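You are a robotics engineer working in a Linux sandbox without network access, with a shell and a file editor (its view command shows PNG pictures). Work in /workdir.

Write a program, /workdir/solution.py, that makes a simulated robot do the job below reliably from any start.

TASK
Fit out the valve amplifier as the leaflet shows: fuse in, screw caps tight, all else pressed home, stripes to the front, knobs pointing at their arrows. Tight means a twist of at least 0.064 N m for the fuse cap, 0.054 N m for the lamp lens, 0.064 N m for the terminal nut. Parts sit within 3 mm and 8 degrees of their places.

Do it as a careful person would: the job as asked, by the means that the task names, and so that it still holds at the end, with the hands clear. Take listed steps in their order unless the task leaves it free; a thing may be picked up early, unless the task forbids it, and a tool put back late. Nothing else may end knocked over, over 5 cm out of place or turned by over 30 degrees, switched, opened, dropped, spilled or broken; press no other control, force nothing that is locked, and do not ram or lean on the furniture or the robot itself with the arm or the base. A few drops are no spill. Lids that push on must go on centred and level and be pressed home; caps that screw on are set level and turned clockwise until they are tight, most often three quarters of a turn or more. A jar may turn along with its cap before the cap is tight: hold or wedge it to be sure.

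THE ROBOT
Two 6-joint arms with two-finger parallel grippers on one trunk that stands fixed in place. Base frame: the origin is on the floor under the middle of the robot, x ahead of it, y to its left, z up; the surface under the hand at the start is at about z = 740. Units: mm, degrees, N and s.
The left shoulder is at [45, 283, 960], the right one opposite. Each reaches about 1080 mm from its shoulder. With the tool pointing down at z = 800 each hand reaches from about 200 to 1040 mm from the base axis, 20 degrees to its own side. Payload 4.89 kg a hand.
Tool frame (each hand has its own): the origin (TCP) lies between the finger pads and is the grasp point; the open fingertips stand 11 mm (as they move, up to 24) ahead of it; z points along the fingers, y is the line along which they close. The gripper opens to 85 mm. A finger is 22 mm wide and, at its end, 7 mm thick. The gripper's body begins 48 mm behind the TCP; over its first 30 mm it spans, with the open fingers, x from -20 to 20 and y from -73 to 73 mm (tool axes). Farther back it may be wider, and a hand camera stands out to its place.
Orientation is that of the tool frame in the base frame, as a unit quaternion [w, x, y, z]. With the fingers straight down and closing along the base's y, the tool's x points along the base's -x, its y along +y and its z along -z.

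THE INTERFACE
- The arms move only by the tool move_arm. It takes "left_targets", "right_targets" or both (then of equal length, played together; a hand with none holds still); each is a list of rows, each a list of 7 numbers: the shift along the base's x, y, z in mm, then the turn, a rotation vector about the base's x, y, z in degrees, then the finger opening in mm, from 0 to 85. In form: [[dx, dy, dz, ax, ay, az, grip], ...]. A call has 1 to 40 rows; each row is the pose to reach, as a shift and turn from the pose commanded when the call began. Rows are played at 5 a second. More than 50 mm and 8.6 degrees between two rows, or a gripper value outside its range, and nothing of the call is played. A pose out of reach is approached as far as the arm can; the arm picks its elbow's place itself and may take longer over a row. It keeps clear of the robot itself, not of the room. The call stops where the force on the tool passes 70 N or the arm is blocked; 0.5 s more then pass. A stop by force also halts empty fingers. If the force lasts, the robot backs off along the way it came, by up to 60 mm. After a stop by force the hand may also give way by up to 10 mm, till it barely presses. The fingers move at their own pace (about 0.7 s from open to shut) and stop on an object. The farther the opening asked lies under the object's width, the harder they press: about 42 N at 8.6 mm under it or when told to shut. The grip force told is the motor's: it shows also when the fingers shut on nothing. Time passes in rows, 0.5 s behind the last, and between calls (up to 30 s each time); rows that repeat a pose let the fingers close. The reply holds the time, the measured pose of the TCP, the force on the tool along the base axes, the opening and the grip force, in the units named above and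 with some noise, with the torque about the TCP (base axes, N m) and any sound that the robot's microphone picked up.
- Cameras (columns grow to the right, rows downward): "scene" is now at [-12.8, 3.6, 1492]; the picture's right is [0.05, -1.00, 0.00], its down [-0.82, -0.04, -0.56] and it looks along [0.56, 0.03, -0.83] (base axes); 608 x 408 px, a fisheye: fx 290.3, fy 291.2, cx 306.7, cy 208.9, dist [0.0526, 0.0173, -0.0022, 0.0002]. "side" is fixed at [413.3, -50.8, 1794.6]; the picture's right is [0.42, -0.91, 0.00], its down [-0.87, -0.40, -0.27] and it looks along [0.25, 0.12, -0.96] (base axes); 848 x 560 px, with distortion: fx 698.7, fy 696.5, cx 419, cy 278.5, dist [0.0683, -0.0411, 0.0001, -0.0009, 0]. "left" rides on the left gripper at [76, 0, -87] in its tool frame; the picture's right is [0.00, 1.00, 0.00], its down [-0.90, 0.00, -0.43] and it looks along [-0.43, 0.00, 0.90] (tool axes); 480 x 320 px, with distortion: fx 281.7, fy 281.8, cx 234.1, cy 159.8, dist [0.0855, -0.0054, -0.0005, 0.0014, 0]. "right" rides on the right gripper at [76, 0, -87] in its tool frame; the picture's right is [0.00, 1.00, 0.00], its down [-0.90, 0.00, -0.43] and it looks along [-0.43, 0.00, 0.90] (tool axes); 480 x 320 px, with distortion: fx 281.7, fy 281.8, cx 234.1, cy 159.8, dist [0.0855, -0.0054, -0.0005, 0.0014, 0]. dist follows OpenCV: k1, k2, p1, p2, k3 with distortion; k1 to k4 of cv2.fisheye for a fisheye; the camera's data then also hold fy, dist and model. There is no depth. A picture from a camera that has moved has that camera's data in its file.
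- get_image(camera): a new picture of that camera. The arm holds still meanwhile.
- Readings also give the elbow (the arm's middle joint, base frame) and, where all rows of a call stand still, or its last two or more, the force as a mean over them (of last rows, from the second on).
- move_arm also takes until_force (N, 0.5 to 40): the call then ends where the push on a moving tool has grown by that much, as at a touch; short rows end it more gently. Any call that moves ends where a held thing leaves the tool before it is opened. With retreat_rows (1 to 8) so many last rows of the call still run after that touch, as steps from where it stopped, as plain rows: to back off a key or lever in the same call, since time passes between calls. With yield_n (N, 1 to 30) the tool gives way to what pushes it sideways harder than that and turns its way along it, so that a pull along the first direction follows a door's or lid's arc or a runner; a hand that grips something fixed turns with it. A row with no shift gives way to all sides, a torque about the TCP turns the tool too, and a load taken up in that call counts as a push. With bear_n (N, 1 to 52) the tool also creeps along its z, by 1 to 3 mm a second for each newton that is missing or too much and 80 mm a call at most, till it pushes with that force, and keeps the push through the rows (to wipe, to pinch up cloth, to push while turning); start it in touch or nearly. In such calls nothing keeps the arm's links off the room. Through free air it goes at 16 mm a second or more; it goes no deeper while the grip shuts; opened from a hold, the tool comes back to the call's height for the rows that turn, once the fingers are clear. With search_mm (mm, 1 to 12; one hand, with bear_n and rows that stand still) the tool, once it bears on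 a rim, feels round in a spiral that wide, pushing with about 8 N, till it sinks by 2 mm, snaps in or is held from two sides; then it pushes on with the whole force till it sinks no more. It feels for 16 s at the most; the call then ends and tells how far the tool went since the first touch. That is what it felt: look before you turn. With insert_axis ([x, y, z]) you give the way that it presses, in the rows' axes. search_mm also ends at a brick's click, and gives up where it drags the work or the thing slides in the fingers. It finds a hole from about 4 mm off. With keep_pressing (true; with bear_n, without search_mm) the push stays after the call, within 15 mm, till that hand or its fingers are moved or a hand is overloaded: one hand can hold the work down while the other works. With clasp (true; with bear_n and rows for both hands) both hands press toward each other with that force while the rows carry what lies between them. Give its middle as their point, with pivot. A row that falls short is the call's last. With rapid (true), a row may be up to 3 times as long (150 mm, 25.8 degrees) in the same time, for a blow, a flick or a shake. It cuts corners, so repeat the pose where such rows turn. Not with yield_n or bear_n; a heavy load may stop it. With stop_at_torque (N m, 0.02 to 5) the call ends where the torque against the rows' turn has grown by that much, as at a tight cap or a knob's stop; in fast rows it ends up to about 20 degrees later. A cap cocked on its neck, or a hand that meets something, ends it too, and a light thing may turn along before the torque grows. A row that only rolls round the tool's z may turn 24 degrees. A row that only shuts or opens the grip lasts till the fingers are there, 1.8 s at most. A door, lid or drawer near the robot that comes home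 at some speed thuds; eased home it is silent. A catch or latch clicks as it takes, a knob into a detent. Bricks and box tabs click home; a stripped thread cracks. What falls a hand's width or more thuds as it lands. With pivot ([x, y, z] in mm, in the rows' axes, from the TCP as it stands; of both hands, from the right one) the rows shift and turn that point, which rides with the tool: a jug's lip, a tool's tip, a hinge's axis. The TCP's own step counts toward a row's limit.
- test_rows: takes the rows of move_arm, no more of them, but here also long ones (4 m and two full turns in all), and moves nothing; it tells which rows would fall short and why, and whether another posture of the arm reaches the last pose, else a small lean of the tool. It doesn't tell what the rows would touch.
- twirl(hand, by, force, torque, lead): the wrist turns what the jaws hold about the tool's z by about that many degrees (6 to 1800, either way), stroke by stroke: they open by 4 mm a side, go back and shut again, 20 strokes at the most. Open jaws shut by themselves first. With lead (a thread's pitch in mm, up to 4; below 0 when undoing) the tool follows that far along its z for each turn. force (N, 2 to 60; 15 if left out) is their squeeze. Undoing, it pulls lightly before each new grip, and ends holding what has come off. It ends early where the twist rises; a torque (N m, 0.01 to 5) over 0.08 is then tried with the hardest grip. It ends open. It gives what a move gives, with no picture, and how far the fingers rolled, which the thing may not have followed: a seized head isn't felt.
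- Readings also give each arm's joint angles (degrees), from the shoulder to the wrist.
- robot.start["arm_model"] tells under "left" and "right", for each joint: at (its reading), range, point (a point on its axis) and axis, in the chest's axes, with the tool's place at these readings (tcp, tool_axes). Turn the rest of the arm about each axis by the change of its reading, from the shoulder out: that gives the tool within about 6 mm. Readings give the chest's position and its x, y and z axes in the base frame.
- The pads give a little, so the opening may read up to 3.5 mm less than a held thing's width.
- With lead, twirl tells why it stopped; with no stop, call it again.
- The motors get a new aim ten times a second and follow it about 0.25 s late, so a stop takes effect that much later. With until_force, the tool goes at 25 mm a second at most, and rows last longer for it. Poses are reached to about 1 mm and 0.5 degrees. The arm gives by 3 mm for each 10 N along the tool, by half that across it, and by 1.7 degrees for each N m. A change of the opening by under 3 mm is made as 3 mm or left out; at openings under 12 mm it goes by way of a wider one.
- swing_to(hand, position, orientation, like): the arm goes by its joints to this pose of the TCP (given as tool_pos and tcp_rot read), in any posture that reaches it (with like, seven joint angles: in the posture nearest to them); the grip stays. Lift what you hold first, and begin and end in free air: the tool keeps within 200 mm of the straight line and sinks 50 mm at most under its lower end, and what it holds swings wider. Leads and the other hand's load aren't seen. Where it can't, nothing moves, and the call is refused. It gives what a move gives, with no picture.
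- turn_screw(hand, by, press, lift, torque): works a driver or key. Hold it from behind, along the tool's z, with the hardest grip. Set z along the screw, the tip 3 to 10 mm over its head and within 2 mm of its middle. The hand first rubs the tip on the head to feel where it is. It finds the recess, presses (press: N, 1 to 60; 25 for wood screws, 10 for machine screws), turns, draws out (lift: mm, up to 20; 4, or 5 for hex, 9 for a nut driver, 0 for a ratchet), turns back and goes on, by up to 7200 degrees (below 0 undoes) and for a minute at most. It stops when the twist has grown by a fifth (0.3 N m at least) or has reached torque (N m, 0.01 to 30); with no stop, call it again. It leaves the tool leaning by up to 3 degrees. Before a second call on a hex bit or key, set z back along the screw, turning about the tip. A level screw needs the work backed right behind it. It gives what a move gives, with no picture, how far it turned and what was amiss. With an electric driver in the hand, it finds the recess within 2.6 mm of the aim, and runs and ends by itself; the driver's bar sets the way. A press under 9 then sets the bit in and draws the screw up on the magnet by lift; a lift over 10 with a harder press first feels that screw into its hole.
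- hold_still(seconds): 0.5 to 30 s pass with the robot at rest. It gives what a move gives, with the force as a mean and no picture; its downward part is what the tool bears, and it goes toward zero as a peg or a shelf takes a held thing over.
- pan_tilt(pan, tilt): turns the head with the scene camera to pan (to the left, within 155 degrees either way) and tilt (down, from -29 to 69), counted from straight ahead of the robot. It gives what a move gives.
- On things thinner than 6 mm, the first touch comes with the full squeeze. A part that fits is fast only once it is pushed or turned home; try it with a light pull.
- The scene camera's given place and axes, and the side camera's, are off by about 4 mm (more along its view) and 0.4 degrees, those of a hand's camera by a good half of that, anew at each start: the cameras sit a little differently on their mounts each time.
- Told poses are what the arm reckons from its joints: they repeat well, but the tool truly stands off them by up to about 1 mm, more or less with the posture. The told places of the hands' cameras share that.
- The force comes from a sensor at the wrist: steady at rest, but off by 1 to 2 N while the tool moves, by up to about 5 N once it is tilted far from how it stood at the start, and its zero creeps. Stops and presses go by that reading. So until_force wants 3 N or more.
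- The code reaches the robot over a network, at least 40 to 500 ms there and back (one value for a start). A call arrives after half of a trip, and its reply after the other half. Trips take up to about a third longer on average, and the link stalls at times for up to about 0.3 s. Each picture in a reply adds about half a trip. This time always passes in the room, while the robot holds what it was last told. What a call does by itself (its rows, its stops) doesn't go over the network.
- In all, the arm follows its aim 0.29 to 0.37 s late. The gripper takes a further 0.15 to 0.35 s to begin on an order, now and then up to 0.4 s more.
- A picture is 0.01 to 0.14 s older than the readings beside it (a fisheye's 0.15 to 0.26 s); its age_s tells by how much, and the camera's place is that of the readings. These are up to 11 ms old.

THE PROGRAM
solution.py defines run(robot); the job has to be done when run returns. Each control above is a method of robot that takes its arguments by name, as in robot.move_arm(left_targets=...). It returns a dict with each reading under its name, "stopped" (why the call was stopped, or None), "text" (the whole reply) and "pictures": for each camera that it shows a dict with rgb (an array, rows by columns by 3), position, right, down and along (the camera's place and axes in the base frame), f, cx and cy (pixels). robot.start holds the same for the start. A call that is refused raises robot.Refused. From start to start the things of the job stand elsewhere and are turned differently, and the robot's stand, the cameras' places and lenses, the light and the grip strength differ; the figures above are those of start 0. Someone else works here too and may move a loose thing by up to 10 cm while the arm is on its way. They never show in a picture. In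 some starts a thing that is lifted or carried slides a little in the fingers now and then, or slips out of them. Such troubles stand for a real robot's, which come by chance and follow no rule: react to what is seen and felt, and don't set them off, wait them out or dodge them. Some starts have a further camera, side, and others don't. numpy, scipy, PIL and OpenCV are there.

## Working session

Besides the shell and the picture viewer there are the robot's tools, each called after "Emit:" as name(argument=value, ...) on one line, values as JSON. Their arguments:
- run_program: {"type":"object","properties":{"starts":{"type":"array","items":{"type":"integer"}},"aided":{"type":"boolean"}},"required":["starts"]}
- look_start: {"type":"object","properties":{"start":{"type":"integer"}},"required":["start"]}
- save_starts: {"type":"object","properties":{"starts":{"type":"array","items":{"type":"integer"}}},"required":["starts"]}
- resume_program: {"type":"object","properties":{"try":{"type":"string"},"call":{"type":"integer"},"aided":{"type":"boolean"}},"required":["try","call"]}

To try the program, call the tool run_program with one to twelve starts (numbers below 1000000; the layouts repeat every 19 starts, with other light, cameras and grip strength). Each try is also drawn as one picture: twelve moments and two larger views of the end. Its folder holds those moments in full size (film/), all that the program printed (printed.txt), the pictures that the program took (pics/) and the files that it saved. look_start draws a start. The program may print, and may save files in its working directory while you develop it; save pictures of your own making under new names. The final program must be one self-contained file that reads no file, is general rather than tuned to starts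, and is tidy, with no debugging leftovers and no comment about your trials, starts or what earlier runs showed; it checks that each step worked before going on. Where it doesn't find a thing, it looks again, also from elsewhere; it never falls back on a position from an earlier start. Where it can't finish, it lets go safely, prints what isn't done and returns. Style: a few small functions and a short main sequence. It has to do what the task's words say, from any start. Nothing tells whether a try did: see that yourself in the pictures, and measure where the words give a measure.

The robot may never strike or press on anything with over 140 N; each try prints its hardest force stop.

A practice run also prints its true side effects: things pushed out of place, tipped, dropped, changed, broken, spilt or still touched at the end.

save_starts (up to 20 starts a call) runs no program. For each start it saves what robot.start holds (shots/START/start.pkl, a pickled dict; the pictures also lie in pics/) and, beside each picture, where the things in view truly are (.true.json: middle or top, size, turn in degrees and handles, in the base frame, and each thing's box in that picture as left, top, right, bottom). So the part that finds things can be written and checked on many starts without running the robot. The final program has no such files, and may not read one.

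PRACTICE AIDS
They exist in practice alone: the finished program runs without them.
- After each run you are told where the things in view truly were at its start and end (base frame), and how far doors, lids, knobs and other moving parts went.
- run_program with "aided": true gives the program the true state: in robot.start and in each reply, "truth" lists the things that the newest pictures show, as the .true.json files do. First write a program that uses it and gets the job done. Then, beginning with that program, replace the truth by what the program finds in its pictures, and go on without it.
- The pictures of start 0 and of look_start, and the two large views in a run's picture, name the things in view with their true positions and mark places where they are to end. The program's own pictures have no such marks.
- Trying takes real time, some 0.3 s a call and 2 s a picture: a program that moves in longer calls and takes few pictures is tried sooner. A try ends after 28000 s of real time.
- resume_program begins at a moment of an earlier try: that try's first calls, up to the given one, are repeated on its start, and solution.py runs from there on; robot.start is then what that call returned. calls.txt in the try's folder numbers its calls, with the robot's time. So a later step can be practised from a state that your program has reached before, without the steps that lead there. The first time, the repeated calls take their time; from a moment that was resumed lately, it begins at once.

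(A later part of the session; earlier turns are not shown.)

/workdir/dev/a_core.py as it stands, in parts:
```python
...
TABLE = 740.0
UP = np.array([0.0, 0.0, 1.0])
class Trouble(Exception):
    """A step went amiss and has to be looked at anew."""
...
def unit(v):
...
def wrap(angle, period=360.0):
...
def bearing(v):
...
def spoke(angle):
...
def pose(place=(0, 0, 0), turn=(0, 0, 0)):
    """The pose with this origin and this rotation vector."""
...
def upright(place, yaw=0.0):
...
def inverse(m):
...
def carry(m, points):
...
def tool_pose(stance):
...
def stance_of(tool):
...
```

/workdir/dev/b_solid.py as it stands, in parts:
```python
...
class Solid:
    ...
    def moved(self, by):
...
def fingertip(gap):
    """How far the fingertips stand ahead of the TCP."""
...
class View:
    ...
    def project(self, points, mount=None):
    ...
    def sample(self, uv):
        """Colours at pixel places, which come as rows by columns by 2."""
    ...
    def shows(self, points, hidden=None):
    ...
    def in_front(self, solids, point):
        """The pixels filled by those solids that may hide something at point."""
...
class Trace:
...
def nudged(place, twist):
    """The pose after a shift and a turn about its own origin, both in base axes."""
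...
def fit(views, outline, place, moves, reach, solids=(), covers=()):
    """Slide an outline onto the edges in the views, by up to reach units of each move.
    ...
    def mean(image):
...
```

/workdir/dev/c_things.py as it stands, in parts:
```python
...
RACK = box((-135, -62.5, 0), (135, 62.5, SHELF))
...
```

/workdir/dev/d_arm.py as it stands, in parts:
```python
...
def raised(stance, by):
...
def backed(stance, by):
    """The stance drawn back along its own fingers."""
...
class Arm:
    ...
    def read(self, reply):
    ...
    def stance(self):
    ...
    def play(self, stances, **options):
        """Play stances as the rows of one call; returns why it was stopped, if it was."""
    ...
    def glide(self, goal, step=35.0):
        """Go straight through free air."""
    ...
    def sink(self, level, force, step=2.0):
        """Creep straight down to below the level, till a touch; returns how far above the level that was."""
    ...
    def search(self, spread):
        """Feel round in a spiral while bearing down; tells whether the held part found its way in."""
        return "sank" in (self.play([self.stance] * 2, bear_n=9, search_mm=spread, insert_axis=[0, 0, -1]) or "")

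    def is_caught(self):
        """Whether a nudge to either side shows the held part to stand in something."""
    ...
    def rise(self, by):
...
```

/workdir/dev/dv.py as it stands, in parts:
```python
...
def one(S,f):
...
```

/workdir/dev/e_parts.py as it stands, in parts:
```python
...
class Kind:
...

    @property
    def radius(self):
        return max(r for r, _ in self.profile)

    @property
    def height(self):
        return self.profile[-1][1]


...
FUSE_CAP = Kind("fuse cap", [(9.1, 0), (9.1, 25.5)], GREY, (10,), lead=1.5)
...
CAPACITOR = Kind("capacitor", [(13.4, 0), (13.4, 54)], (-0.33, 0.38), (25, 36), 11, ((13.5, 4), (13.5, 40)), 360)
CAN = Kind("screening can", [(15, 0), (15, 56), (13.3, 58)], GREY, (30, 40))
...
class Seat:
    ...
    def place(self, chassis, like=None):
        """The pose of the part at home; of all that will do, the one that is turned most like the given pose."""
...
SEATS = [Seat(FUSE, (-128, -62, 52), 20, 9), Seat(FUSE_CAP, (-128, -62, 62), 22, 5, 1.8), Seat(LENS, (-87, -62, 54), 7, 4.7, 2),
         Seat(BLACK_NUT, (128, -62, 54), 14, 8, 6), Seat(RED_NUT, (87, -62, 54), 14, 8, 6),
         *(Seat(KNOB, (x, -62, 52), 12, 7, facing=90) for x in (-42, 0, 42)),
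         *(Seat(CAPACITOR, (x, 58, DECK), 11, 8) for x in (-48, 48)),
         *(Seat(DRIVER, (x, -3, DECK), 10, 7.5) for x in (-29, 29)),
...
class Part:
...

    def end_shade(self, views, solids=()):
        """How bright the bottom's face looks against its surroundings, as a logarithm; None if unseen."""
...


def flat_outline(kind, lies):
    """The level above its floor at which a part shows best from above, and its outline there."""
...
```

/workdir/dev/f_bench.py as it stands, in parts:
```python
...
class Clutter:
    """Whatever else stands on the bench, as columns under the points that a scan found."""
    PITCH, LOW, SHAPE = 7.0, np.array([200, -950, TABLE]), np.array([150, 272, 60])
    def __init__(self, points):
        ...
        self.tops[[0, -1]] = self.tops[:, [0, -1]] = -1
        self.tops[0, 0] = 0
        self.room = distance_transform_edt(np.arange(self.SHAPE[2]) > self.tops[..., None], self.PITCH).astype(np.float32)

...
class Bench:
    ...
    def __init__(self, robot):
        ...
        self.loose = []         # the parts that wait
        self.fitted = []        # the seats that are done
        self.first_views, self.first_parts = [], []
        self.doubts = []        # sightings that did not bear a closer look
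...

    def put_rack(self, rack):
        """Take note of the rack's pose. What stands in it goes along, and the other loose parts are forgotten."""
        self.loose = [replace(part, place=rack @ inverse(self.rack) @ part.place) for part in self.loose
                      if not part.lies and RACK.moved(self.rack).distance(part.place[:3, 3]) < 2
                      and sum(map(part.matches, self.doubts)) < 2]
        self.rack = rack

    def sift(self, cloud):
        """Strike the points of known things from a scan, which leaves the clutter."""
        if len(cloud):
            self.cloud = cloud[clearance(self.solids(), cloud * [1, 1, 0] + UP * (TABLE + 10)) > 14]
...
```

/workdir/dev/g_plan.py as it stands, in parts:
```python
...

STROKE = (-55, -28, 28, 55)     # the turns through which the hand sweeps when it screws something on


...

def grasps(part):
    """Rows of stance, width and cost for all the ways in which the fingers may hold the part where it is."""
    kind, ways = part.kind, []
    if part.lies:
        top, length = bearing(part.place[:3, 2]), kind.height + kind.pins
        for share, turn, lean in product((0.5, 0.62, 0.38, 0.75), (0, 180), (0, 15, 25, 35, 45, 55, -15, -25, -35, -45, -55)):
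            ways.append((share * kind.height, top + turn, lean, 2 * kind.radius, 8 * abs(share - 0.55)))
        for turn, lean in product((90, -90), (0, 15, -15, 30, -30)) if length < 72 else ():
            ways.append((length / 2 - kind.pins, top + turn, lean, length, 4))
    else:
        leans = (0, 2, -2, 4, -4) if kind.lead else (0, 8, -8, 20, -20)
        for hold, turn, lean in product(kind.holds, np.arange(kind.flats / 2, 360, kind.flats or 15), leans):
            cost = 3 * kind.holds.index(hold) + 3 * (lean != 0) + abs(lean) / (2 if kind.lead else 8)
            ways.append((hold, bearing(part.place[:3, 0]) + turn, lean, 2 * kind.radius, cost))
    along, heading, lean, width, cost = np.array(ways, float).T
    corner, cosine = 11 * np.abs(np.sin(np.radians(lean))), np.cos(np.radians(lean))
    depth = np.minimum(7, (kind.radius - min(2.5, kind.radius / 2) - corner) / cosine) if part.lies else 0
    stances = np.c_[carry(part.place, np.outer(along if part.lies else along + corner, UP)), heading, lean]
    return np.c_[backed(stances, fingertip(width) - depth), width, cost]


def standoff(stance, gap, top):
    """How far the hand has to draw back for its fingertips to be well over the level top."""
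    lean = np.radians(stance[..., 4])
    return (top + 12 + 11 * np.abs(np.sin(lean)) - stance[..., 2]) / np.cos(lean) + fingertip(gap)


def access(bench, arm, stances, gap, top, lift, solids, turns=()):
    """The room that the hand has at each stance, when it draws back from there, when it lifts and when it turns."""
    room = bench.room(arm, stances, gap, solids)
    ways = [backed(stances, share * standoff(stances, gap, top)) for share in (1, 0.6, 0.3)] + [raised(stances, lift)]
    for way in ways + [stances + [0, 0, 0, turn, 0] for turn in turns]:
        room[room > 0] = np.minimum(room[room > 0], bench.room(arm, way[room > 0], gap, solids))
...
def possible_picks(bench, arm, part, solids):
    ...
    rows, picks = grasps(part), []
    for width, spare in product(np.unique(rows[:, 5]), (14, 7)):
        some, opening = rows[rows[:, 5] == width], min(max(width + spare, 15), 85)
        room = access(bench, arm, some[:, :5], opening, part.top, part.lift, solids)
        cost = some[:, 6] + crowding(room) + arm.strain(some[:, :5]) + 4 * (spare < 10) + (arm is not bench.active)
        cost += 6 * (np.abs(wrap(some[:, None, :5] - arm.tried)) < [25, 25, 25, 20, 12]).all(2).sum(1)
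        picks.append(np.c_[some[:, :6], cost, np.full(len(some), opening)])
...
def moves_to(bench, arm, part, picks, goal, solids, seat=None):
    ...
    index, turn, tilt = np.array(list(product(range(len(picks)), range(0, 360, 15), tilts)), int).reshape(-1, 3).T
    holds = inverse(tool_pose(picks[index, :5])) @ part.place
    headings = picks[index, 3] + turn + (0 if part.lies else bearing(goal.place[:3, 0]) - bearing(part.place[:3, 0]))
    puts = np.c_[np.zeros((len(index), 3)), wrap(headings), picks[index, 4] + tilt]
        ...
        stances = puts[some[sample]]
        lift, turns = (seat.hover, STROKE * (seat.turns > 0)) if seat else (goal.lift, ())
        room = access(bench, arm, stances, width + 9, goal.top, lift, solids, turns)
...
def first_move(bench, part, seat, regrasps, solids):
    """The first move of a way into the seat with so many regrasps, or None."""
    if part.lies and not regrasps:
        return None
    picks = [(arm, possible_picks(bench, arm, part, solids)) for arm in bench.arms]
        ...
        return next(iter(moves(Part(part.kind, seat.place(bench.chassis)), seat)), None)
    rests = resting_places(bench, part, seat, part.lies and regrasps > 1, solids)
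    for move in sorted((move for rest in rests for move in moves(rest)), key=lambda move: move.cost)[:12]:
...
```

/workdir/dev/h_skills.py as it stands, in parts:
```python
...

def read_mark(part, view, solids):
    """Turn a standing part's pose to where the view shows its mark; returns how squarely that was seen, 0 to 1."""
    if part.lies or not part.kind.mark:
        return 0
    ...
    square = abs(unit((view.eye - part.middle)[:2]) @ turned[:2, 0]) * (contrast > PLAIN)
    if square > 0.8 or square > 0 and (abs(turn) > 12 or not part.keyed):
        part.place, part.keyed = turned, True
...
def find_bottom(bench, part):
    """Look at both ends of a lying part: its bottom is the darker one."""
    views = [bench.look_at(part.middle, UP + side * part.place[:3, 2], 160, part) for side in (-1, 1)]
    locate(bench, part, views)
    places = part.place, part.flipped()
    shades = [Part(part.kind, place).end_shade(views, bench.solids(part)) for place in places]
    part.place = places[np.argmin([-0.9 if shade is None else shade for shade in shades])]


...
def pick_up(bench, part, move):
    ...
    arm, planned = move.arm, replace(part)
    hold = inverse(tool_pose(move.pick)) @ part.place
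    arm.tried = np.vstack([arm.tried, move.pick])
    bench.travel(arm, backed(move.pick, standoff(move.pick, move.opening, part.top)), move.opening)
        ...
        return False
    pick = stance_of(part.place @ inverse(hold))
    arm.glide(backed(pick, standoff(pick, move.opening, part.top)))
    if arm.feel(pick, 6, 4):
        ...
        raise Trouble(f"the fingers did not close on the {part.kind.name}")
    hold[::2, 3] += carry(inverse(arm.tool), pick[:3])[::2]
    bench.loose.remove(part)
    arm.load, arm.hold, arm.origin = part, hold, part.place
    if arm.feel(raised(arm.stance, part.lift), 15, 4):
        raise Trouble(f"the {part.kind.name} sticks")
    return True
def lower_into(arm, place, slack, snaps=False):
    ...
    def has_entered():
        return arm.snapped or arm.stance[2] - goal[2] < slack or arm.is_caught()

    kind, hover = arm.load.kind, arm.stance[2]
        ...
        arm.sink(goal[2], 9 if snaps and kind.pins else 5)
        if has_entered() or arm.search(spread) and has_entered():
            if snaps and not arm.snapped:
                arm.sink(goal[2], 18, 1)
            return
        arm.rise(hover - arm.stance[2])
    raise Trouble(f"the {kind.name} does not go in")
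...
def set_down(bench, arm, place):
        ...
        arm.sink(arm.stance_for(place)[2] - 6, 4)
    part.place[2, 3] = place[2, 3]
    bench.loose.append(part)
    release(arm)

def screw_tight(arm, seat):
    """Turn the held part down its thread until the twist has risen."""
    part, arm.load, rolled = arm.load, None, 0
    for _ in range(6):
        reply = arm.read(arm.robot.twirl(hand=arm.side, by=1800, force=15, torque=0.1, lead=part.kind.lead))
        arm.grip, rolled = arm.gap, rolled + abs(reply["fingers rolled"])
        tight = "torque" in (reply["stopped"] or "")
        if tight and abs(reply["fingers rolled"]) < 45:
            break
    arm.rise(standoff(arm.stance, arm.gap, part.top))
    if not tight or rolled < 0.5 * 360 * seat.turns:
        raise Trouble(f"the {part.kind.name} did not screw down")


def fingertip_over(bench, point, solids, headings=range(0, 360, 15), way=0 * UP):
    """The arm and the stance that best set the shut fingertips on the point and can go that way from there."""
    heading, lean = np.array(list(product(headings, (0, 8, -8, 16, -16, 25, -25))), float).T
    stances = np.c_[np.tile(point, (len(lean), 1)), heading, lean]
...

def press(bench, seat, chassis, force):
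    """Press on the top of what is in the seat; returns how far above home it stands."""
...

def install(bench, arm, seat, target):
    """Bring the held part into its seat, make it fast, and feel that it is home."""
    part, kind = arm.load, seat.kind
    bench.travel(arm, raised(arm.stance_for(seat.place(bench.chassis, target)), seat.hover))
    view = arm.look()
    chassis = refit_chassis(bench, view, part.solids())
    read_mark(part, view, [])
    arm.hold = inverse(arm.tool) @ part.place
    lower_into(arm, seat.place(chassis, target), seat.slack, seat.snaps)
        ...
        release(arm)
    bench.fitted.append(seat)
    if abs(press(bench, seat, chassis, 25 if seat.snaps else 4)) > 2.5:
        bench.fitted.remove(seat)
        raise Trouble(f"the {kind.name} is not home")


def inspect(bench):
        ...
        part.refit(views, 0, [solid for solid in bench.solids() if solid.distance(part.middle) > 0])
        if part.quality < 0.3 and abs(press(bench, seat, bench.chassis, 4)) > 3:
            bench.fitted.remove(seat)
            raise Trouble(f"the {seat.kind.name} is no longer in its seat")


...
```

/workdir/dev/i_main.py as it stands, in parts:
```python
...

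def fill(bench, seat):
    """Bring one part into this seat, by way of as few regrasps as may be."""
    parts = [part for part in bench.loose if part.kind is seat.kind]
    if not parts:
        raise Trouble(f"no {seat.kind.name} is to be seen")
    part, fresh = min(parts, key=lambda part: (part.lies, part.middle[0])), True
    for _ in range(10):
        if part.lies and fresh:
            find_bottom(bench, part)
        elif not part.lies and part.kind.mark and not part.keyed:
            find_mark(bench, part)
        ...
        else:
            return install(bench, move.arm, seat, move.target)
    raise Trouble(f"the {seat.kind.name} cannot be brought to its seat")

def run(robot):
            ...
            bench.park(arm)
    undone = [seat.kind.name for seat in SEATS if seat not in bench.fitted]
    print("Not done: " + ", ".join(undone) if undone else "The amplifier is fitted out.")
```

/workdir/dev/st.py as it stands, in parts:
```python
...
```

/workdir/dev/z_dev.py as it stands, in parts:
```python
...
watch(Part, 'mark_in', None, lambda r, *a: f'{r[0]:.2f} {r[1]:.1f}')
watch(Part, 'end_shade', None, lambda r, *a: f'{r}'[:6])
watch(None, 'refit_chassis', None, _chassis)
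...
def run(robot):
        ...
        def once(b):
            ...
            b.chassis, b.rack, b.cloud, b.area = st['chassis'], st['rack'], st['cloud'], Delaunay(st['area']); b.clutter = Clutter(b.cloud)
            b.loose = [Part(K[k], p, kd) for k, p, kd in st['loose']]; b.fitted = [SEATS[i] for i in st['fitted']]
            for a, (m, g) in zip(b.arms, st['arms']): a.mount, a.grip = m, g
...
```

View /workdir/pics/a.png

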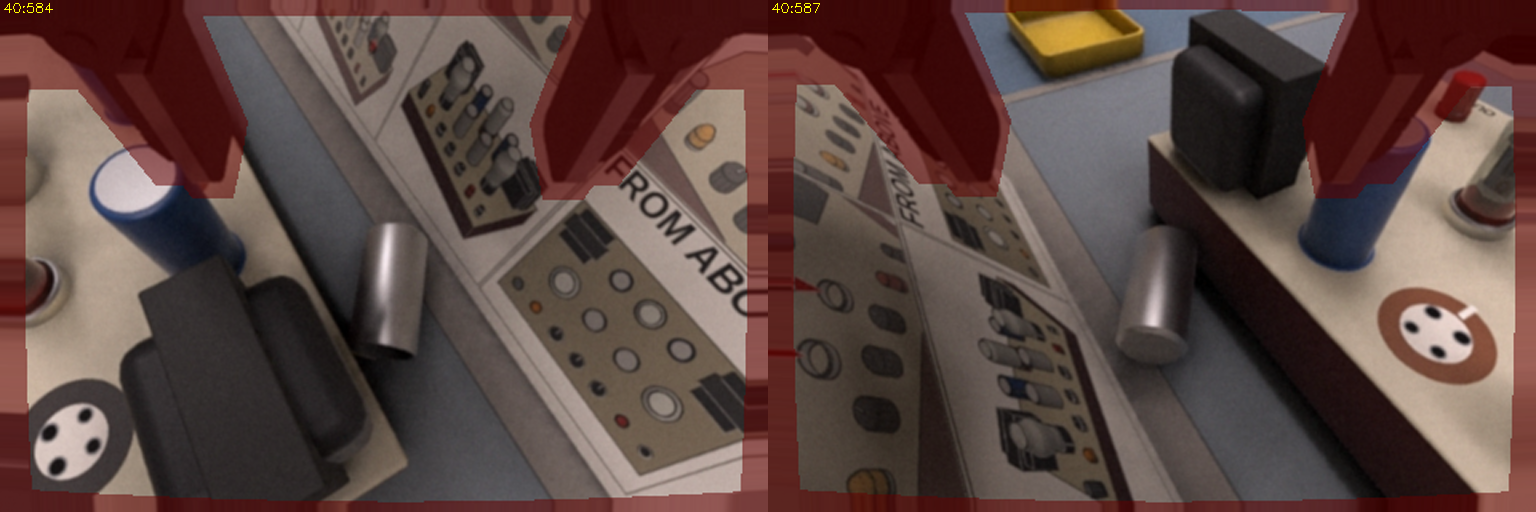

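```bash
cd /workdir/dev; cat > t35.py <<'E'
from st import *
from itertools import product
b=state('25:40',579)
p=[p for p in b.loose if p.kind is S.CAN][0]; print(p.middle,S.bearing(p.place[:3,2]))
sol=b.solids(p); top=S.bearing(p.place[:3,2]); r=15;L=58
for arm in b.arms[1:]:
  for hd in range(-180,180,15):
    d=np.radians(abs(S.wrap(hd,180))); 
    span=min(2*r/max(np.cos(d),1e-3)+22*np.tan(d), L*np.sin(d)+2*r*np.cos(d))
    best=[]
    for lean,depth in product(range(-45,46,5),(0,3,6)):
        st=S.backed(np.array([[*p.middle,top+hd,lean]]),np.array([S.fingertip(min(span,85))-depth]))
        room=S.access(b,arm,st,min(span+7,85),p.top,14,sol)[0]
        best.append((round(room,1),lean,depth))
    print(arm.side,hd,round(S.wrap(top+hd)),round(span),sorted(best)[::-1][:4])
E
python t35.py | sed 's/np.float64//g'
```

```text
[ 810.14 -188.02  755.  ] 52.8026058945298
right -180 -127 30 [((-4.1), 15, 6), ((-5.4), 10, 0), ((-5.8), 10, 3), ((-6.2), 10, 6)]
right -165 -112 37 [((-6.5), 25, 0), ((-7.1), 25, 3), ((-8.0), 25, 6), ((-10.0), 30, 6)]
right -150 -97 47 [((-10.5), 40, 0), ((-11.6), 5, 3), ((-11.6), 5, 0), ((-11.7), 5, 6)]
right -135 -82 62 [((-19.5), 10, 0), ((-19.6), 10, 6), ((-19.7), 15, 0), ((-19.7), 10, 3)]
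right -120 -67 65 [((-14.3), -45, 0), ((-14.7), -40, 0), ((-15.1), -45, 3), ((-15.5), -40, 3)]
right -105 -52 64 [((-12.1), -30, 3), ((-13.0), -30, 6), ((-13.5), -30, 0), ((-13.5), -35, 6)]
right -90 -37 58 [((-1.4), -20, 0), ((-3.3), -20, 6), ((-3.6), -20, 3), ((-5.5), -25, 6)]
right -75 -22 64 [((0.0), -10, 6), ((0.0), -10, 3), ((0.0), -10, 0), ((0.0), -15, 6)]
right -60 -7 65 [((2.9), 0, 3), ((2.9), 0, 0), ((2.9), -5, 3), ((2.9), -5, 0)]
right -45 8 62 [((11.9), -5, 0), ((11.9), -10, 3), ((11.9), -10, 0), ((11.6), -5, 3)]
right -30 23 47 [((8.0), -10, 0), ((7.6), -10, 3), ((7.3), -15, 3), ((7.3), -15, 0)]
right -15 38 37 [((3.6), -10, 0), ((3.6), -15, 3), ((3.2), -10, 3), ((2.6), -15, 6)]
right 0 53 30 [((-1.8), -15, 6), ((-5.4), -10, 0), ((-5.8), -10, 3), ((-6.2), -10, 6)]
right 15 68 37 [((-6.5), -25, 0), ((-7.1), -25, 3), ((-8.0), -25, 6), ((-10.0), -30, 6)]
right 30 83 47 [((-10.5), -40, 0), ((-11.6), -5, 3), ((-11.6), -5, 0), ((-11.7), -5, 6)]
right 45 98 62 [((-19.5), -10, 0), ((-19.6), -10, 6), ((-19.7), -10, 3), ((-19.7), -15, 0)]
right 60 113 65 [((-14.3), 45, 0), ((-14.7), 40, 0), ((-15.1), 45, 3), ((-15.5), 40, 3)]
right 75 128 64 [((-14.0), 30, 6), ((-14.0), 30, 3), ((-14.0), 30, 0), ((-14.0), 25, 0)]
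right 90 143 58 [((-12.1), 10, 0), ((-12.5), 10, 3), ((-12.9), 10, 6), ((-14.0), 25, 6)]
right 105 158 64 [((-7.0), 5, 3), ((-7.0), 5, 0), ((-9.9), 0, 6), ((-9.9), 0, 3)]
right 120 173 65 [((-7.2), -10, 3), ((-7.4), -10, 0), ((-10.1), -10, 6), ((-12.8), -15, 6)]
right 135 -172 62 [((-99.0), 45, 6), ((-99.0), 45, 3), ((-99.0), 45, 0), ((-99.0), 40, 6)]
right 150 -157 47 [((2.7), -5, 0), ((1.7), 0, 0), ((1.3), -5, 3), ((0.0), 0, 6)]
right 165 -142 37 [((2.1), 5, 0), ((1.7), 5, 3), ((0.4), 5, 6), ((-3.8), 0, 6)]
```

```bash
cd /workdir/dev; cat sub.py; cat > e1.py <<'E'
from sub import sub
# 1. end pattern
s=open('e_parts.py').read()
a=s.index('    def end_shade'); b=s.index('def flat_outline')
s=s[:a]+'''    def pattern(self, views, solids=()):
        """How much there is to see on the bottom's face, such as pins or a hollow; a middling value if it is unseen."""
        face = carry(self.place, [r * self.kind.radius * spoke(a) for r in (0.15, 0.35, 0.55, 0.75) for a in range(0, 360, 20)])
        for view in views:
            shown = view.shows(face, view.in_front(solids, face[0]))
            if unit(face[0] - view.eye) @ self.place[:3, 2] > 0.15 and shown.mean() > 0.8:
                return np.log(view.sample(view.project(face[shown])[None]).clip(0) + 8).std()
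        return 0.2


'''+s[b:]
open('e_parts.py','w').write(s)
sub('e_parts.py','''    @property
    def middle(self):''','''    @property
    def inverted(self):
        return self.place[2, 2] < -0.7

    @property
    def middle(self):''')
sub('h_skills.py','''its bottom is the darker one."""''','''its top is the plainer one."""''')
sub('h_skills.py','''    places = part.place, part.flipped()
    shades = [Part(part.kind, place).end_shade(views, bench.solids(part)) for place in places]
    part.place = places[np.argmin([-0.9 if shade is None else shade for shade in shades])]
''','''    part.place = max(part.place, part.flipped(), key=lambda place: Part(part.kind, place).pattern(views, bench.solids(part)))
''')
sub('z_dev.py',"watch(Part, 'end_shade', None, lambda r, *a: f'{r}'[:6])","watch(Part, 'pattern', None, lambda r, *a: f'{r}'[:5])")
# 2. wall
sub('f_bench.py','''    """Whatever else stands on the bench, as columns under the points that a scan found."""''','''    """Whatever else stands on the bench, as columns under the points that a scan found; beyond them is a wall."""''')
sub('f_bench.py','''        self.tops[0, 0] = 0
''','''        self.tops[int(np.percentile(cells[0], 99.5)) + 1 if len(points) else -1:] = self.SHAPE[2]
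''')
# 3. set_down
sub('h_skills.py','''    part.place[2, 3] = place[2, 3]
''','''    part.place = nudged(place, np.r_[(part.middle - rest.middle)[:2], 0, 0, 0, 0])
    part.keyed &= not part.lies
''')
# 4. lower_into
sub('h_skills.py','''        return arm.snapped or arm.stance[2] - goal[2] < slack or arm.is_caught()
''','''        return arm.snapped or -2.5 < arm.stance[2] - goal[2] < slack or arm.is_caught()
''')
sub('h_skills.py','''        if has_entered() or arm.search(spread) and has_entered():
            if snaps and not arm.snapped:
                arm.sink(goal[2], 18, 1)
            return
''','''        entered = has_entered()
        if not entered:
            arm.search(spread)
            entered = has_entered()
        if entered and snaps and not arm.snapped:
            arm.sink(goal[2], 18, 1)
            entered = has_entered()
        if entered:
            return
''')
sub('d_arm.py','''        """Feel round in a spiral while bearing down; tells whether the held part found its way in."""
        return "sank" in (self.play([self.stance] * 2, bear_n=9, search_mm=spread, insert_axis=[0, 0, -1]) or "")
''','''        """Feel round in a spiral while bearing down."""
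        self.play([self.stance] * 2, bear_n=9, search_mm=spread, insert_axis=[0, 0, -1])
''')
# 7. in-hand mark
sub('h_skills.py','''def read_mark(part, view, solids):
    """Turn a standing part's pose to where the view shows its mark; returns how squarely that was seen, 0 to 1."""
    if part.lies or not part.kind.mark:''','''def read_mark(part, view, solids, fine=True):
    """Turn a standing part's pose to where the view shows its mark; returns how squarely that was seen, 0 to 1."""
    if part.lies or part.inverted or not part.kind.mark:''')
sub('h_skills.py','''    if square > 0.8 or square > 0 and''','''    if square > 0.8 and fine or square > 0 and''')
sub('h_skills.py','''    read_mark(part, view, [])
''','''    read_mark(part, view, [], fine=False)
''')
E
python e1.py; cat > t36.py <<'E'
from t22 import *
for s in (19,21,22,23,24,25,26,27,28,29,32,33,34,35,37):
    B=bench(s,False); sol=B.solids(); out=[]
    for seat in S.SEATS[1:5]:
        top=S.carry(seat.place(B.chassis),S.UP*seat.kind.holds[0]); w=2*seat.kind.radius
        st=np.array([[*top,h,0] for h in range(0,360,10)]); st=S.backed(st,S.fingertip(w))
        out.append([round(B.room(a,st,w+9,[x for x in sol if x.distance(top)>8],leeway=-1e9,enough=30).min()) for a in B.arms])
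    print(s,s%19,out)
E
python t36.py
```

```text
def sub(f,a,b,n=1):
    f='/workdir/dev/'+f; s=open(f).read(); assert s.count(a)>=1,(f,a); open(f,'w').write(s.replace(a,b) if n==0 else s.replace(a,b,n))
19 0 [[16, 16], [4, 4], [8, 8], [8, 8]]
21 2 [[16, 16], [4, 4], [10, 10], [10, 10]]
22 3 [[16, 16], [4, 4], [10, 10], [10, 10]]
23 4 [[16, 16], [4, 4], [10, 10], [10, 10]]
24 5 [[16, 16], [4, 4], [10, 10], [10, 10]]
25 6 [[16, 16], [4, 4], [10, 10], [10, 10]]
26 7 [[16, 16], [4, 4], [10, 10], [10, 10]]
27 8 [[16, 16], [4, 4], [10, 10], [10, 10]]
28 9 [[16, 16], [4, 4], [10, 10], [10, 10]]
29 10 [[16, 16], [4, 4], [10, 10], [10, 10]]
32 13 [[16, 16], [4, 4], [10, 10], [10, 10]]
33 14 [[16, 16], [4, 4], [-11, -11], [10, 10]]
34 15 [[16, 16], [4, 4], [10, 10], [10, 10]]
35 16 [[16, 16], [4, 4], [-11, -11], [8, 8]]
37 18 [[16, 16], [4, 4], [10, 10], [10, 10]]
```

```bash
cd /workdir/dev; cat > t36.py <<'E'
from t22 import *
for s in (33,35):
    B=bench(s,False); sol=B.solids(); out=[]
    seat=S.SEATS[3]
    top=S.carry(seat.place(B.chassis),S.UP*seat.kind.holds[0]); w=2*seat.kind.radius
    st=np.array([[*top,h,0] for h in range(0,360,20)]); st=S.backed(st,S.fingertip(w))
    print(top,B.chassis[:2,3],S.bearing(B.chassis[:3,0]),B.rack[:2,3])
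    print(B.room(B.arms[0],st,w+9,[x for x in sol if x.distance(top)>8],leeway=-1e9,enough=30).round())
    print(B.room(B.arms[0],st,w+9,[],leeway=-1e9,enough=30).round())
    print([(p.kind.name,p.middle.round()) for p in B.loose if np.linalg.norm(p.middle-top)<130])
E
python t36.py; grep -h twirl /workdir/runs/025_start{52,46}/log.txt | cut -c1-200
```

```text
[752.09 192.27 798.58] [711.52  55.96] 99.267477107809 [650.92 298.65]
[-11.  -8.   9.  17.  23.  28.  21.   4. -11. -11.  -8.   9.  17.  23.  28.  21.   4. -11.]
[30. 30. 30. 30. 30. 30. 30. 30. 30. 30. 30. 30. 30. 30. 30. 30. 30. 30.]
[('rectifier', array([686., 265., 803.])), ('output valve', array([756., 265., 814.]))]
[825.81 191.85 798.2 ] [776.68  58.38] 95.63641347373267 [699.65 300.53]
[ -9. -11.  -4.   8.   8.   8.   8.   8.   6.  -9. -11.  -4.   8.   8.   8.   8.   8.   6.]
[30. 30. 30. 30. 30. 30. 30. 30. 30. 30. 30. 30. 30. 30. 30. 30. 30. 30.]
[('rectifier', array([735., 267., 803.])), ('output valve', array([805., 267., 814.]))]
 181    314    twirl 694.0 6 the twist at the wrist rose to the torque asked for [792.5, -59.3, 837.3] -63.7
 182    326    twirl 0.0 2 the twist at the wrist rose to the torque asked for [792.5, -59.2, 837.4] -68.3
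 204    410    twirl 664.0 6 the twist at the wrist rose to the torque asked for [785.5, -20.0, 821.2] -88.2
 205    422    twirl 1.0 2 the twist at the wrist rose to the torque asked for [785.4, -20.1, 821.2] -95.8
 227    523    twirl 1140.0 7  [751.4, 191.6, 827.8] -146.1
 228    586    twirl 900.0 6  [751.9, 191.9, 826.6] -146.2
 229    611    twirl 109.0 3 the twist at the wrist rose to the torque asked for [751.4, 191.8, 826.7] -27.0
 230    623    twirl 1.0 2 the twist at the wrist rose to the torque asked for [751.4, 192.3, 826.9] -32.4
 251    722    twirl 1100.0 7  [757.9, 152.8, 827.6] -150.6
 252    784    twirl 900.0 6  [758.1, 152.8, 826.3] -150.9
 253    809    twirl 128.0 3 the twist at the wrist rose to the torque asked for [758.2, 153.0, 826.1] -83.5
 254    822    twirl 0.0 2 the twist at the wrist rose to the torque asked for [758.3, 153.2, 826.2] -89.4
 170    349    twirl 705.0 7 the twist at the wrist rose to the torque asked for [742.7, 103.6, 836.9] -21.1
 171    362    twirl 1.0 2 the twist at the wrist rose to the torque asked for [742.7, 103.6, 837.2] -22.8
 194    462    twirl 716.0 7 the twist at the wrist rose to the torque asked for [703.9, 89.5, 822.3] -14.6
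 195    475    twirl 1.0 2 the twist at the wrist rose to the torque asked for [704.0, 89.5, 822.3] -18.6
 216    577    twirl 1070.0 7  [503.0, 12.7, 827.0] -149.8
 217    641    twirl 900.0 6  [503.4, 12.8, 826.2] -149.6
 218    666    twirl 126.0 3 the twist at the wrist rose to the torque asked for [503.4, 12.8, 826.2] -91.1
 219    680    twirl 0.0 2 the twist at the wrist rose to the torque asked for [503.4, 12.7, 826.4] -95.9
 242    786    twirl 1160.0 7  [541.8, 27.4, 827.0] -152.3
 243    850    twirl 900.0 6  [541.7, 27.6, 826.1] -151.8
 244    876    twirl 107.0 3 the twist at the wrist rose to the torque asked for [541.5, 27.8, 826.4] -40.9
 245    889    twirl 0.0 2 the twist at the wrist rose to the torque asked for [541.5, 27.8, 826.4] -45.4
```

```bash
cd /workdir/dev; cat > e2.py <<'E'
from sub import sub
def cut(f,a,b,new):
    s=open(f).read(); i=s.index(a); j=s.index(b,i) if b else len(s); open(f,'w').write(s[:i]+new+s[j:])
sub('g_plan.py','''STROKE = (-55, -28, 28, 55)     # the turns through which the hand sweeps when it screws something on
''','''STROKE = 90     # how far the hand turns at a time when it screws something on
''')
sub('g_plan.py','''(seat.hover, STROKE * (seat.turns > 0)) if seat''','''(seat.hover, range(-STROKE, 0, 30) if seat.turns else ()) if seat''')
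cut('g_plan.py','def grasps','def standoff','''def grasps(part):
    """Rows of stance, width, cost and span for all the ways in which the fingers may take the part where it is."""
    kind, ways, place = part.kind, [], part.flipped() if part.inverted else part.place
    width, length = 2 * kind.radius, kind.height + kind.pins
    if part.lies:
        top = bearing(place[:3, 2])
        for share, turn, lean in product((0.5, 0.62, 0.38, 0.75), (0, 180), (0, 15, 25, 35, 45, 55, -15, -25, -35, -45, -55)):
            ways.append((share * kind.height, top + turn, lean, width, 8 * abs(share - 0.55), width))
        for skew, turn, lean in product((15, -15, 30, -30), (0, 180), (0, 10, -10)):
            span = (width + 22 * abs(spoke(skew)[1])) / spoke(skew)[0]
            ways.append((kind.height / 2, top + turn + skew, lean, width, 6 + abs(skew) / 5, span))
        for turn, lean in product((90, -90), (0, 15, -15, 30, -30)) if length < 72 else ():
            ways.append((length / 2 - kind.pins, top + turn, lean, length, 4, length))
    else:
        leans = (35, -35, 55, -55) if part.inverted else (0, 2, -2, 4, -4) if kind.lead else (0, 8, -8, 20, -20)
        for hold, turn, lean in product(kind.holds, np.arange(kind.flats / 2, 360, kind.flats or 15), leans):
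            cost = 3 * kind.holds.index(hold) + 3 * (lean != 0) + abs(lean) / (2 if kind.lead else 8)
            ways.append((hold, bearing(place[:3, 0]) + turn, lean, width, cost, width))
    along, heading, lean, width, cost, span = np.array(ways, float).T
    corner, cosine = 11 * np.abs(np.sin(np.radians(lean))), np.cos(np.radians(lean))
    depth = np.minimum(7, (kind.radius - min(2.5, kind.radius / 2) - corner) / cosine) if part.lies else 0
    stances = np.c_[carry(place, np.outer(along if part.lies else along + corner, UP)), heading, lean]
    return np.c_[backed(stances, fingertip(width) - depth), width, cost, span]


def settled(part, stance):
    """The part's pose once the fingers have shut on it, which draws a lying part into line with them."""
    skew = wrap(stance[3] - bearing(part.place[:3, 2]), 90) * part.lies
    return upright(part.middle, skew) @ pose(-part.middle) @ part.place


''')
sub('g_plan.py','''    for width, spare in product(np.unique(rows[:, 5]), (14, 7)):
        some, opening = rows[rows[:, 5] == width], min(max(width + spare, 15), 85)
''','''    for span, spare in product(np.unique(rows[:, 7]), (14, 7)):
        some, opening = rows[rows[:, 7] == span], min(max(span + spare, 15), 85)
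''')
sub('g_plan.py','''    holds = inverse(tool_pose(picks[index, :5])) @ part.place
''','''    holds = (inverse(tool_pose(picks[:, :5])) @ [settled(part, pick) for pick in picks])[index]
''')
sub('g_plan.py','''part.lies and regrasps > 1, solids)''','''part.inverted or part.lies and regrasps > 1, solids)''')
sub('g_plan.py','''    if part.lies and not regrasps:
''','''    if regrasps < part.lies + 2 * part.inverted:
''')
sub('h_skills.py','''    hold = inverse(tool_pose(move.pick)) @ part.place
    arm.tried''','''    arm.tried''')
sub('h_skills.py','''    pick = stance_of(part.place @ inverse(hold))
''','''    pick = stance_of(part.place @ inverse(planned.place) @ tool_pose(move.pick))
''')
sub('h_skills.py','''    hold[::2, 3] += carry(inverse(arm.tool), pick[:3])[::2]
    bench.loose.remove(part)
    arm.load, arm.hold, arm.origin = part, hold, part.place
''','''    bench.loose.remove(part)
    arm.load, arm.origin = part, settled(part, pick)
    arm.hold = pose(carry(inverse(arm.tool), pick[:3]) * [1, 0, 1]) @ inverse(tool_pose(pick)) @ arm.origin
''')
cut('h_skills.py','def screw_tight','def fingertip_over','''def screw_tight(arm, seat):
    """Turn the held part down its thread, stroke by stroke, until the twist has risen twice running."""
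    part, arm.load, start = arm.load, None, arm.stance
    rolled = stops = 0
    for _ in range(int(360 * (seat.turns + 3) / STROKE)):
        reply = arm.read(arm.robot.twirl(hand=arm.side, by=STROKE, force=15, torque=0.1, lead=part.kind.lead))
        arm.grip, rolled = arm.gap, rolled + abs(reply["fingers rolled"])
        stops = stops + 1 if "torque" in (reply["stopped"] or "") else 0
        arm.glide(raised(start, arm.stance[2] - start[2]))
        if stops == 2:
            break
    arm.rise(standoff(arm.stance, arm.gap, part.top))
    if stops < 2 or rolled < 0.5 * 360 * seat.turns:
        raise Trouble(f"the {part.kind.name} did not screw down")


''')
cut('h_skills.py','def press(','def install','''def press(bench, seat, force):
    """Press on the top of what is in the seat; returns how far above home it stands."""
    top = carry(seat.place(bench.chassis), UP * seat.kind.height)
    arm, stance = fingertip_over(bench, top, [s for s in bench.solids() if s.distance(top) > 12])
    bench.travel(arm, raised(stance, seat.slack + 15), 0)
    height = arm.sink(stance[2], force)
    arm.rise(seat.slack + 15 - height)
    return height


def make_sure(bench, seat):
    """Feel that the part is home, pressing it there if it is a push fit. One that stays proud counts as loose again."""
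    for force in (25, 36) if seat.snaps else (4,):
        height = press(bench, seat, force)
        if abs(height) < 2.5:
            return bench.proven.append(seat)
    bench.fitted.remove(seat)
    if height > 0:
        bench.loose.append(Part(seat.kind, pose(UP * height) @ seat.place(bench.chassis), keyed=True))
    raise Trouble(f"the {seat.kind.name} is not home")


''')
sub('h_skills.py','''    bench.fitted.append(seat)
    if abs(press(bench, seat, chassis, 25 if seat.snaps else 4)) > 2.5:
        bench.fitted.remove(seat)
        raise Trouble(f"the {kind.name} is not home")
''','''    bench.fitted.append(seat)
''')
sub('h_skills.py','''seat, make it fast, and feel that it is home."""
    part, kind = arm.load, seat.kind
''','''seat and make it fast."""
    part = arm.load
''')
sub('h_skills.py','''        if part.quality < 0.3 and abs(press(bench, seat, bench.chassis, 4)) > 3:
            bench.fitted.remove(seat)
            raise Trouble(f"the {seat.kind.name} is no longer in its seat")
''','''        if part.quality < 0.3:
            bench.proven.remove(seat)
            make_sure(bench, seat)
''')
sub('f_bench.py','''        self.fitted = []        # the seats that are done
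''','''        self.fitted = []        # the seats that have been given their parts
        self.proven = []        # those whose parts were felt to be home
        self.attempts = Counter()
''')
cut('f_bench.py','    def put_rack','    def sift','''    def put_rack(self, rack):
        """Take note of the rack's pose. What stands in it goes along; parts that stand in nothing are forgotten."""
        self.loose = [part for part in self.loose if part.place[2, 3] > TABLE + 3 and not part.lies
                      and sum(map(part.matches, self.doubts)) < 2]
        for part in self.loose:
            if RACK.moved(self.rack).distance(part.place[:3, 3]) < 2:
                part.place = rack @ inverse(self.rack) @ part.place
        self.rack = rack

''')
sub('i_main.py','''    for _ in range(10):
''','''    if bench.attempts[seat] % 3 == 2 and part.kind in (FUSE_CAP, CAPACITOR, CAN) and not part.lies:
        part.place = part.flipped()     # it has failed twice, so it may be standing on its head
    for _ in range(10):
''')
sub('i_main.py','''        elif not part.lies and part.kind.mark and not part.keyed:''','''        elif part.kind.mark and not (part.lies or part.inverted or part.keyed):''')
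sub('i_main.py','''        else:
            return install''','''        else:
            bench.attempts[seat] += 1
            return install''')
sub('i_main.py','''                    fill(bench, seat)
''','''                    fill(bench, seat)
                if seat not in bench.proven:
                    make_sure(bench, seat)
''')
sub('i_main.py','''SEATS if seat not in bench.fitted]''','''SEATS if seat not in bench.proven]''')
sub('z_dev.py','''b.fitted = [SEATS[i] for i in st['fitted']]''','''b.fitted = [SEATS[i] for i in st['fitted']]; b.proven = list(b.fitted)''')
E
python e2.py; python t22.py 19 21 22 25 27 29 33 34 35 37
```

```text
19 23s fus:l0(0,c18) len:r0(0,c14) cap:l1(45,c13) cap:l2(0,c10)l1(25,c13) can:l1(25,c11) can:FAIL
21 20s fus:l0(0,c18) len:r0(0,c14) cap:l1(-25,c14) cap:FAIL can:l1(-35,c11) can:r2(-10,c22)r1(-35,c11)
22 45s fus:l0(0,c18) cap:l2(35,c16)l1(-55,c12) len:l0(0,c14) kno:FAIL cap:l1(25,c20) cap:FAIL can:l1(25,c11) can:r1(-35,c12)
25 24s fus:l0(20,c18) cap:r1(-55,c13)r0(2,c16) len:r0(0,c14) cap:r1(-45,c12) cap:l2(30,c19,ax)l1(-35,c12) can:r1(25,c11) can:r1(25,c11) val:r0(20,c12)
27 22s fus:r0(0,c18) len:r0(0,c14) cap:FAIL cap:r2(0,c13,ax)r1(-35,c12) can:r1(25,c12) can:r1(-35,c11)
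29 39s fus:l0(0,c18) cap:r1(-55,c13) len:r0(0,c19) cap:r1(-35,c12) cap:r2(0,c8)r1(-45,c12) can:r1(-35,c11) can:r1(-35,c20)
33 26s fus:r0(-20,c18) len:r0(0,c14) nut:l0(0,c16) kno:l0(-8,c15) cap:l1(45,c12) cap:l1(-35,c21) can:r1(-55,c12) can:r1(-35,c11)
34 37s fus:l0(0,c18) cap:r1(-55,c13) len:r0(0,c14) cap:r2(0,c10,ax)l1(-25,c14) cap:FAIL can:r1(25,c11) can:r2(0,c10,ax)r1(25,c11)
35 23s fus:r0(20,c18) len:r0(0,c15) kno:r0(20,c16) cap:l1(45,c12) cap:l2(0,c9)l1(-45,c12) can:l1(25,c11) can:FAIL
37 19s fus:l0(0,c18) len:r0(0,c14) nut:r0(4,c24) cap:l1(-25,c13) can:r1(25,c12) can:l1(-35,c12)
```

```bash
cd /workdir/dev; cat > t37.py <<'E'
from t22 import *
import t22
for s in map(int,sys.argv[1:]):
    B=bench(s,False); wall=np.percentile(B.cloud[:,0],99.5)
    for seat in S.SEATS:
        cands=sorted((p for p in B.loose if p.kind is seat.kind),key=lambda p:p.lies)
        res=[[len(S.possible_picks(B,a,p,B.solids(p))) for a in B.arms] for p in cands]
        p=cands[int(np.argmax([sum(r) for r in res]))]
        if max(map(sum,res))<4:
            rows=S.grasps(p); best=[]
            for a in B.arms:
                rm=np.array([S.access(B,a,r[None,:5],min(r[7]+7,85),p.top,p.lift,B.solids(p))[0] for r in rows]); i=rm.argmax(); best.append((rm[i].round(1),rows[i,3:].round()))
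            print(s,seat.kind.name,p.middle.round(),'axis',round(S.bearing(p.place[:3,2])),'inchassis',S.carry(S.inverse(B.chassis),p.middle).round()[:2],'inrack',S.carry(S.inverse(B.rack),p.middle).round()[:2],'wall',round(wall),res,best)
        B.loose.remove(p); B.fitted.append(seat)
E
python t37.py 19 21 22 27 34 35 | sed 's/np.float64//g;s/array//g'
```

```text
19 screening can [ 923. -147.  755.] axis -32 inchassis [112. 323.] inrack [ 224. -447.] wall 1033 [[0, 0]] [((-13.5), ([-32.,  35.,  30.,   0.,  30.])), ((0.0), ([-62., -10.,  30.,  12.,  47.]))]
21 capacitor [924. 167. 753.] axis -98 inchassis [-272.  233.] inrack [274.  16.] wall 987 [[0, 0]] [((0.5), ([-68.,  10.,  27.,  12.,  44.])), ((-99.0), ([-98.,   0.,  27.,   0.,  27.]))]
22 knob [ 766. -187.  748.] axis 0 inchassis [283. 127.] inrack [ 192. -530.] wall 883 [[0, 0]] [((0.0), ([ 77., -20.,  22.,   6.,  22.])), ((0.0), ([ 77., -20.,  22.,   6.,  22.]))]
22 capacitor [830. 360. 753.] axis 49 inchassis [-264.  191.] inrack [264.  16.] wall 883 [[0, 0]] [((-14.0), ([49., 15., 27.,  0., 27.])), ((-99.0), ([49.,  0., 27.,  0., 27.]))]
27 capacitor [553. 164. 753.] axis -11 inchassis [  27. -185.] inrack [-96. -85.] wall 983 [[0, 0], [0, 0]] [((-3.5), ([-101.,  -30.,   65.,    4.,   65.])), ((-3.5), ([-101.,  -30.,   65.,    4.,   65.]))]
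34 capacitor [681. 103. 753.] axis 162 inchassis [ 57. 139.] inrack [ 81. -98.] wall 933 [[0, 0]] [((-0.7), ([312., -10.,  27.,  12.,  44.])), ((-0.7), ([312., -10.,  27.,  12.,  44.]))]
35 screening can [ 922. -227.  755.] axis 176 inchassis [-298. -116.] inrack [ 222. -528.] wall 1042 [[0, 0]] [((-99.0), ([176.,   0.,  30.,   0.,  30.])), ((0.5), ([86.,  0., 58.,  4., 58.]))]
```

```bash
cd /workdir/dev; grep -A1 "was blocked; the commanded pose is now the measured one \[" /workdir/runs/025_start{39,41}/log.txt | cut -c1-330; grep -h "pick_up" /workdir/runs/025_start40/log.txt | sed -n 9,14p; sed -n 457,460p /workdir/runs/025_start39/calls.txt | cut -c1-400
```

```text
/workdir/runs/025_start39/log.txt: 457   1289  TROUBLE the left arm was stopped in row 16 (left hand): the arm was blocked; the commanded pose is now the measured one ['run', 'fill', 'pick_up', 'travel', 'glide']
/workdir/runs/025_start39/log.txt- 457   1289  last reply: t: 1289.4 left_tool_pos: [808.7, 347.4, 940.6] left_tcp_rot: [-0.211, -0.227, 0.95, -0.05] left_contact_force: [-0.8, -0.2, 0.3] left_moment: [0.03, -0.1, 0.0] left_finger_gap: 40.8 left_grip_force: 0.1 left_joint angles: [-7.4, 54.6, 0.0, 36.4, 67.2, 81.9, 17.9] left_el
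--
/workdir/runs/025_start41/log.txt: 585   1447  TROUBLE the left arm was stopped in row 19 (left hand): the arm was blocked; the commanded pose is now the measured one ['run', 'fill', 'pick_up', 'travel', 'glide']
/workdir/runs/025_start41/log.txt- 585   1447  last reply: t: 1447.1 left_tool_pos: [825.8, 381.1, 943.4] left_tcp_rot: [-0.142, 0.001, 0.99, 0.0] left_contact_force: [1.7, 0.3, 0.6] left_moment: [-0.07, 0.22, 0.01] left_finger_gap: 40.5 left_grip_force: 0.0 left_joint angles: [-6.6, 52.2, 0.0, 40.2, 76.3, 91.9, -6.4] left_elbow
 358   1000   pick_up left [534.7  30.6 768.6 -20.9 -25. ] w27 o41 c14.1 to [615.1 184.5 760. ]
 383   1047   pick_up left [615.7 184.3 808.7  26.1   0. ] w27 o41 c7.6 to [748.1 -56.  789.9]
 415   1103   pick_up left [924.1 171.7 769.5 -97.8  15. ] w27 o41 c13.0 to [470.  -45.2 753.4]
 434   1138   pick_up left [503.9 -28.3 768.2  22.9 -35. ] w27 o41 c12.0 to [615.1 184.5 760. ]
 456   1177   pick_up right [615.3 184.3 808.7   9.3   0. ] w27 o41 c8.3 to [ 748.7 -151.9  789.9]
 484   1231   pick_up right [545.2 116.4 806.    0.1   0. ] w21 o35 c6.0 to [687.2 -75.3 789.9]
457 1289.4 s move_arm
458 1291.3 s move_arm
459 1295.8 s move_arm
460 1298.3 s move_arm
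```

Emit:
look_start(start=40)

```text
t: 0.0
left_tool_pos: [672.2, 204.1, 1009.7]
left_tcp_rot: [0.0, -0.001, 1.0, 0.0]
left_contact_force: [0.0, 0.0, 0.0]
left_moment: [0.0, 0.0, 0.0]
left_finger_gap: 85.2
left_grip_force: 0.0
left_joint angles: [7.5, 21.7, 0.0, 83.5, 105.2, 90.0, 7.6]
left_elbow: [215.2, 393.1, 1355.0]
right_tool_pos: [544.4, -318.2, 1097.9]
right_tcp_rot: [0.0, -0.001, 1.0, 0.0]
right_contact_force: [0.0, 0.0, 0.0]
right_moment: [0.0, 0.0, 0.0]
right_finger_gap: 85.2
right_grip_force: 0.0
right_joint angles: [-3.9, -1.8, 0.0, 98.4, 96.6, 90.0, -3.9]
right_elbow: [47.9, -412.0, 1384.9]
chest position: [-0.1, -0.1, 960.2]
chest axes: [[1.0, 0.0004, 0.0], [-0.0004, 1.0, 0.0], [0.0, 0.0, 1.0]]
head pan, tilt: [-30.4, 54.0]
pictures: runs/026_start40/pics/000_scene.png, runs/026_start40/pics/000_right.png, runs/026_start40/pics/000_left.png, runs/026_start40/pics/000_side.png
```

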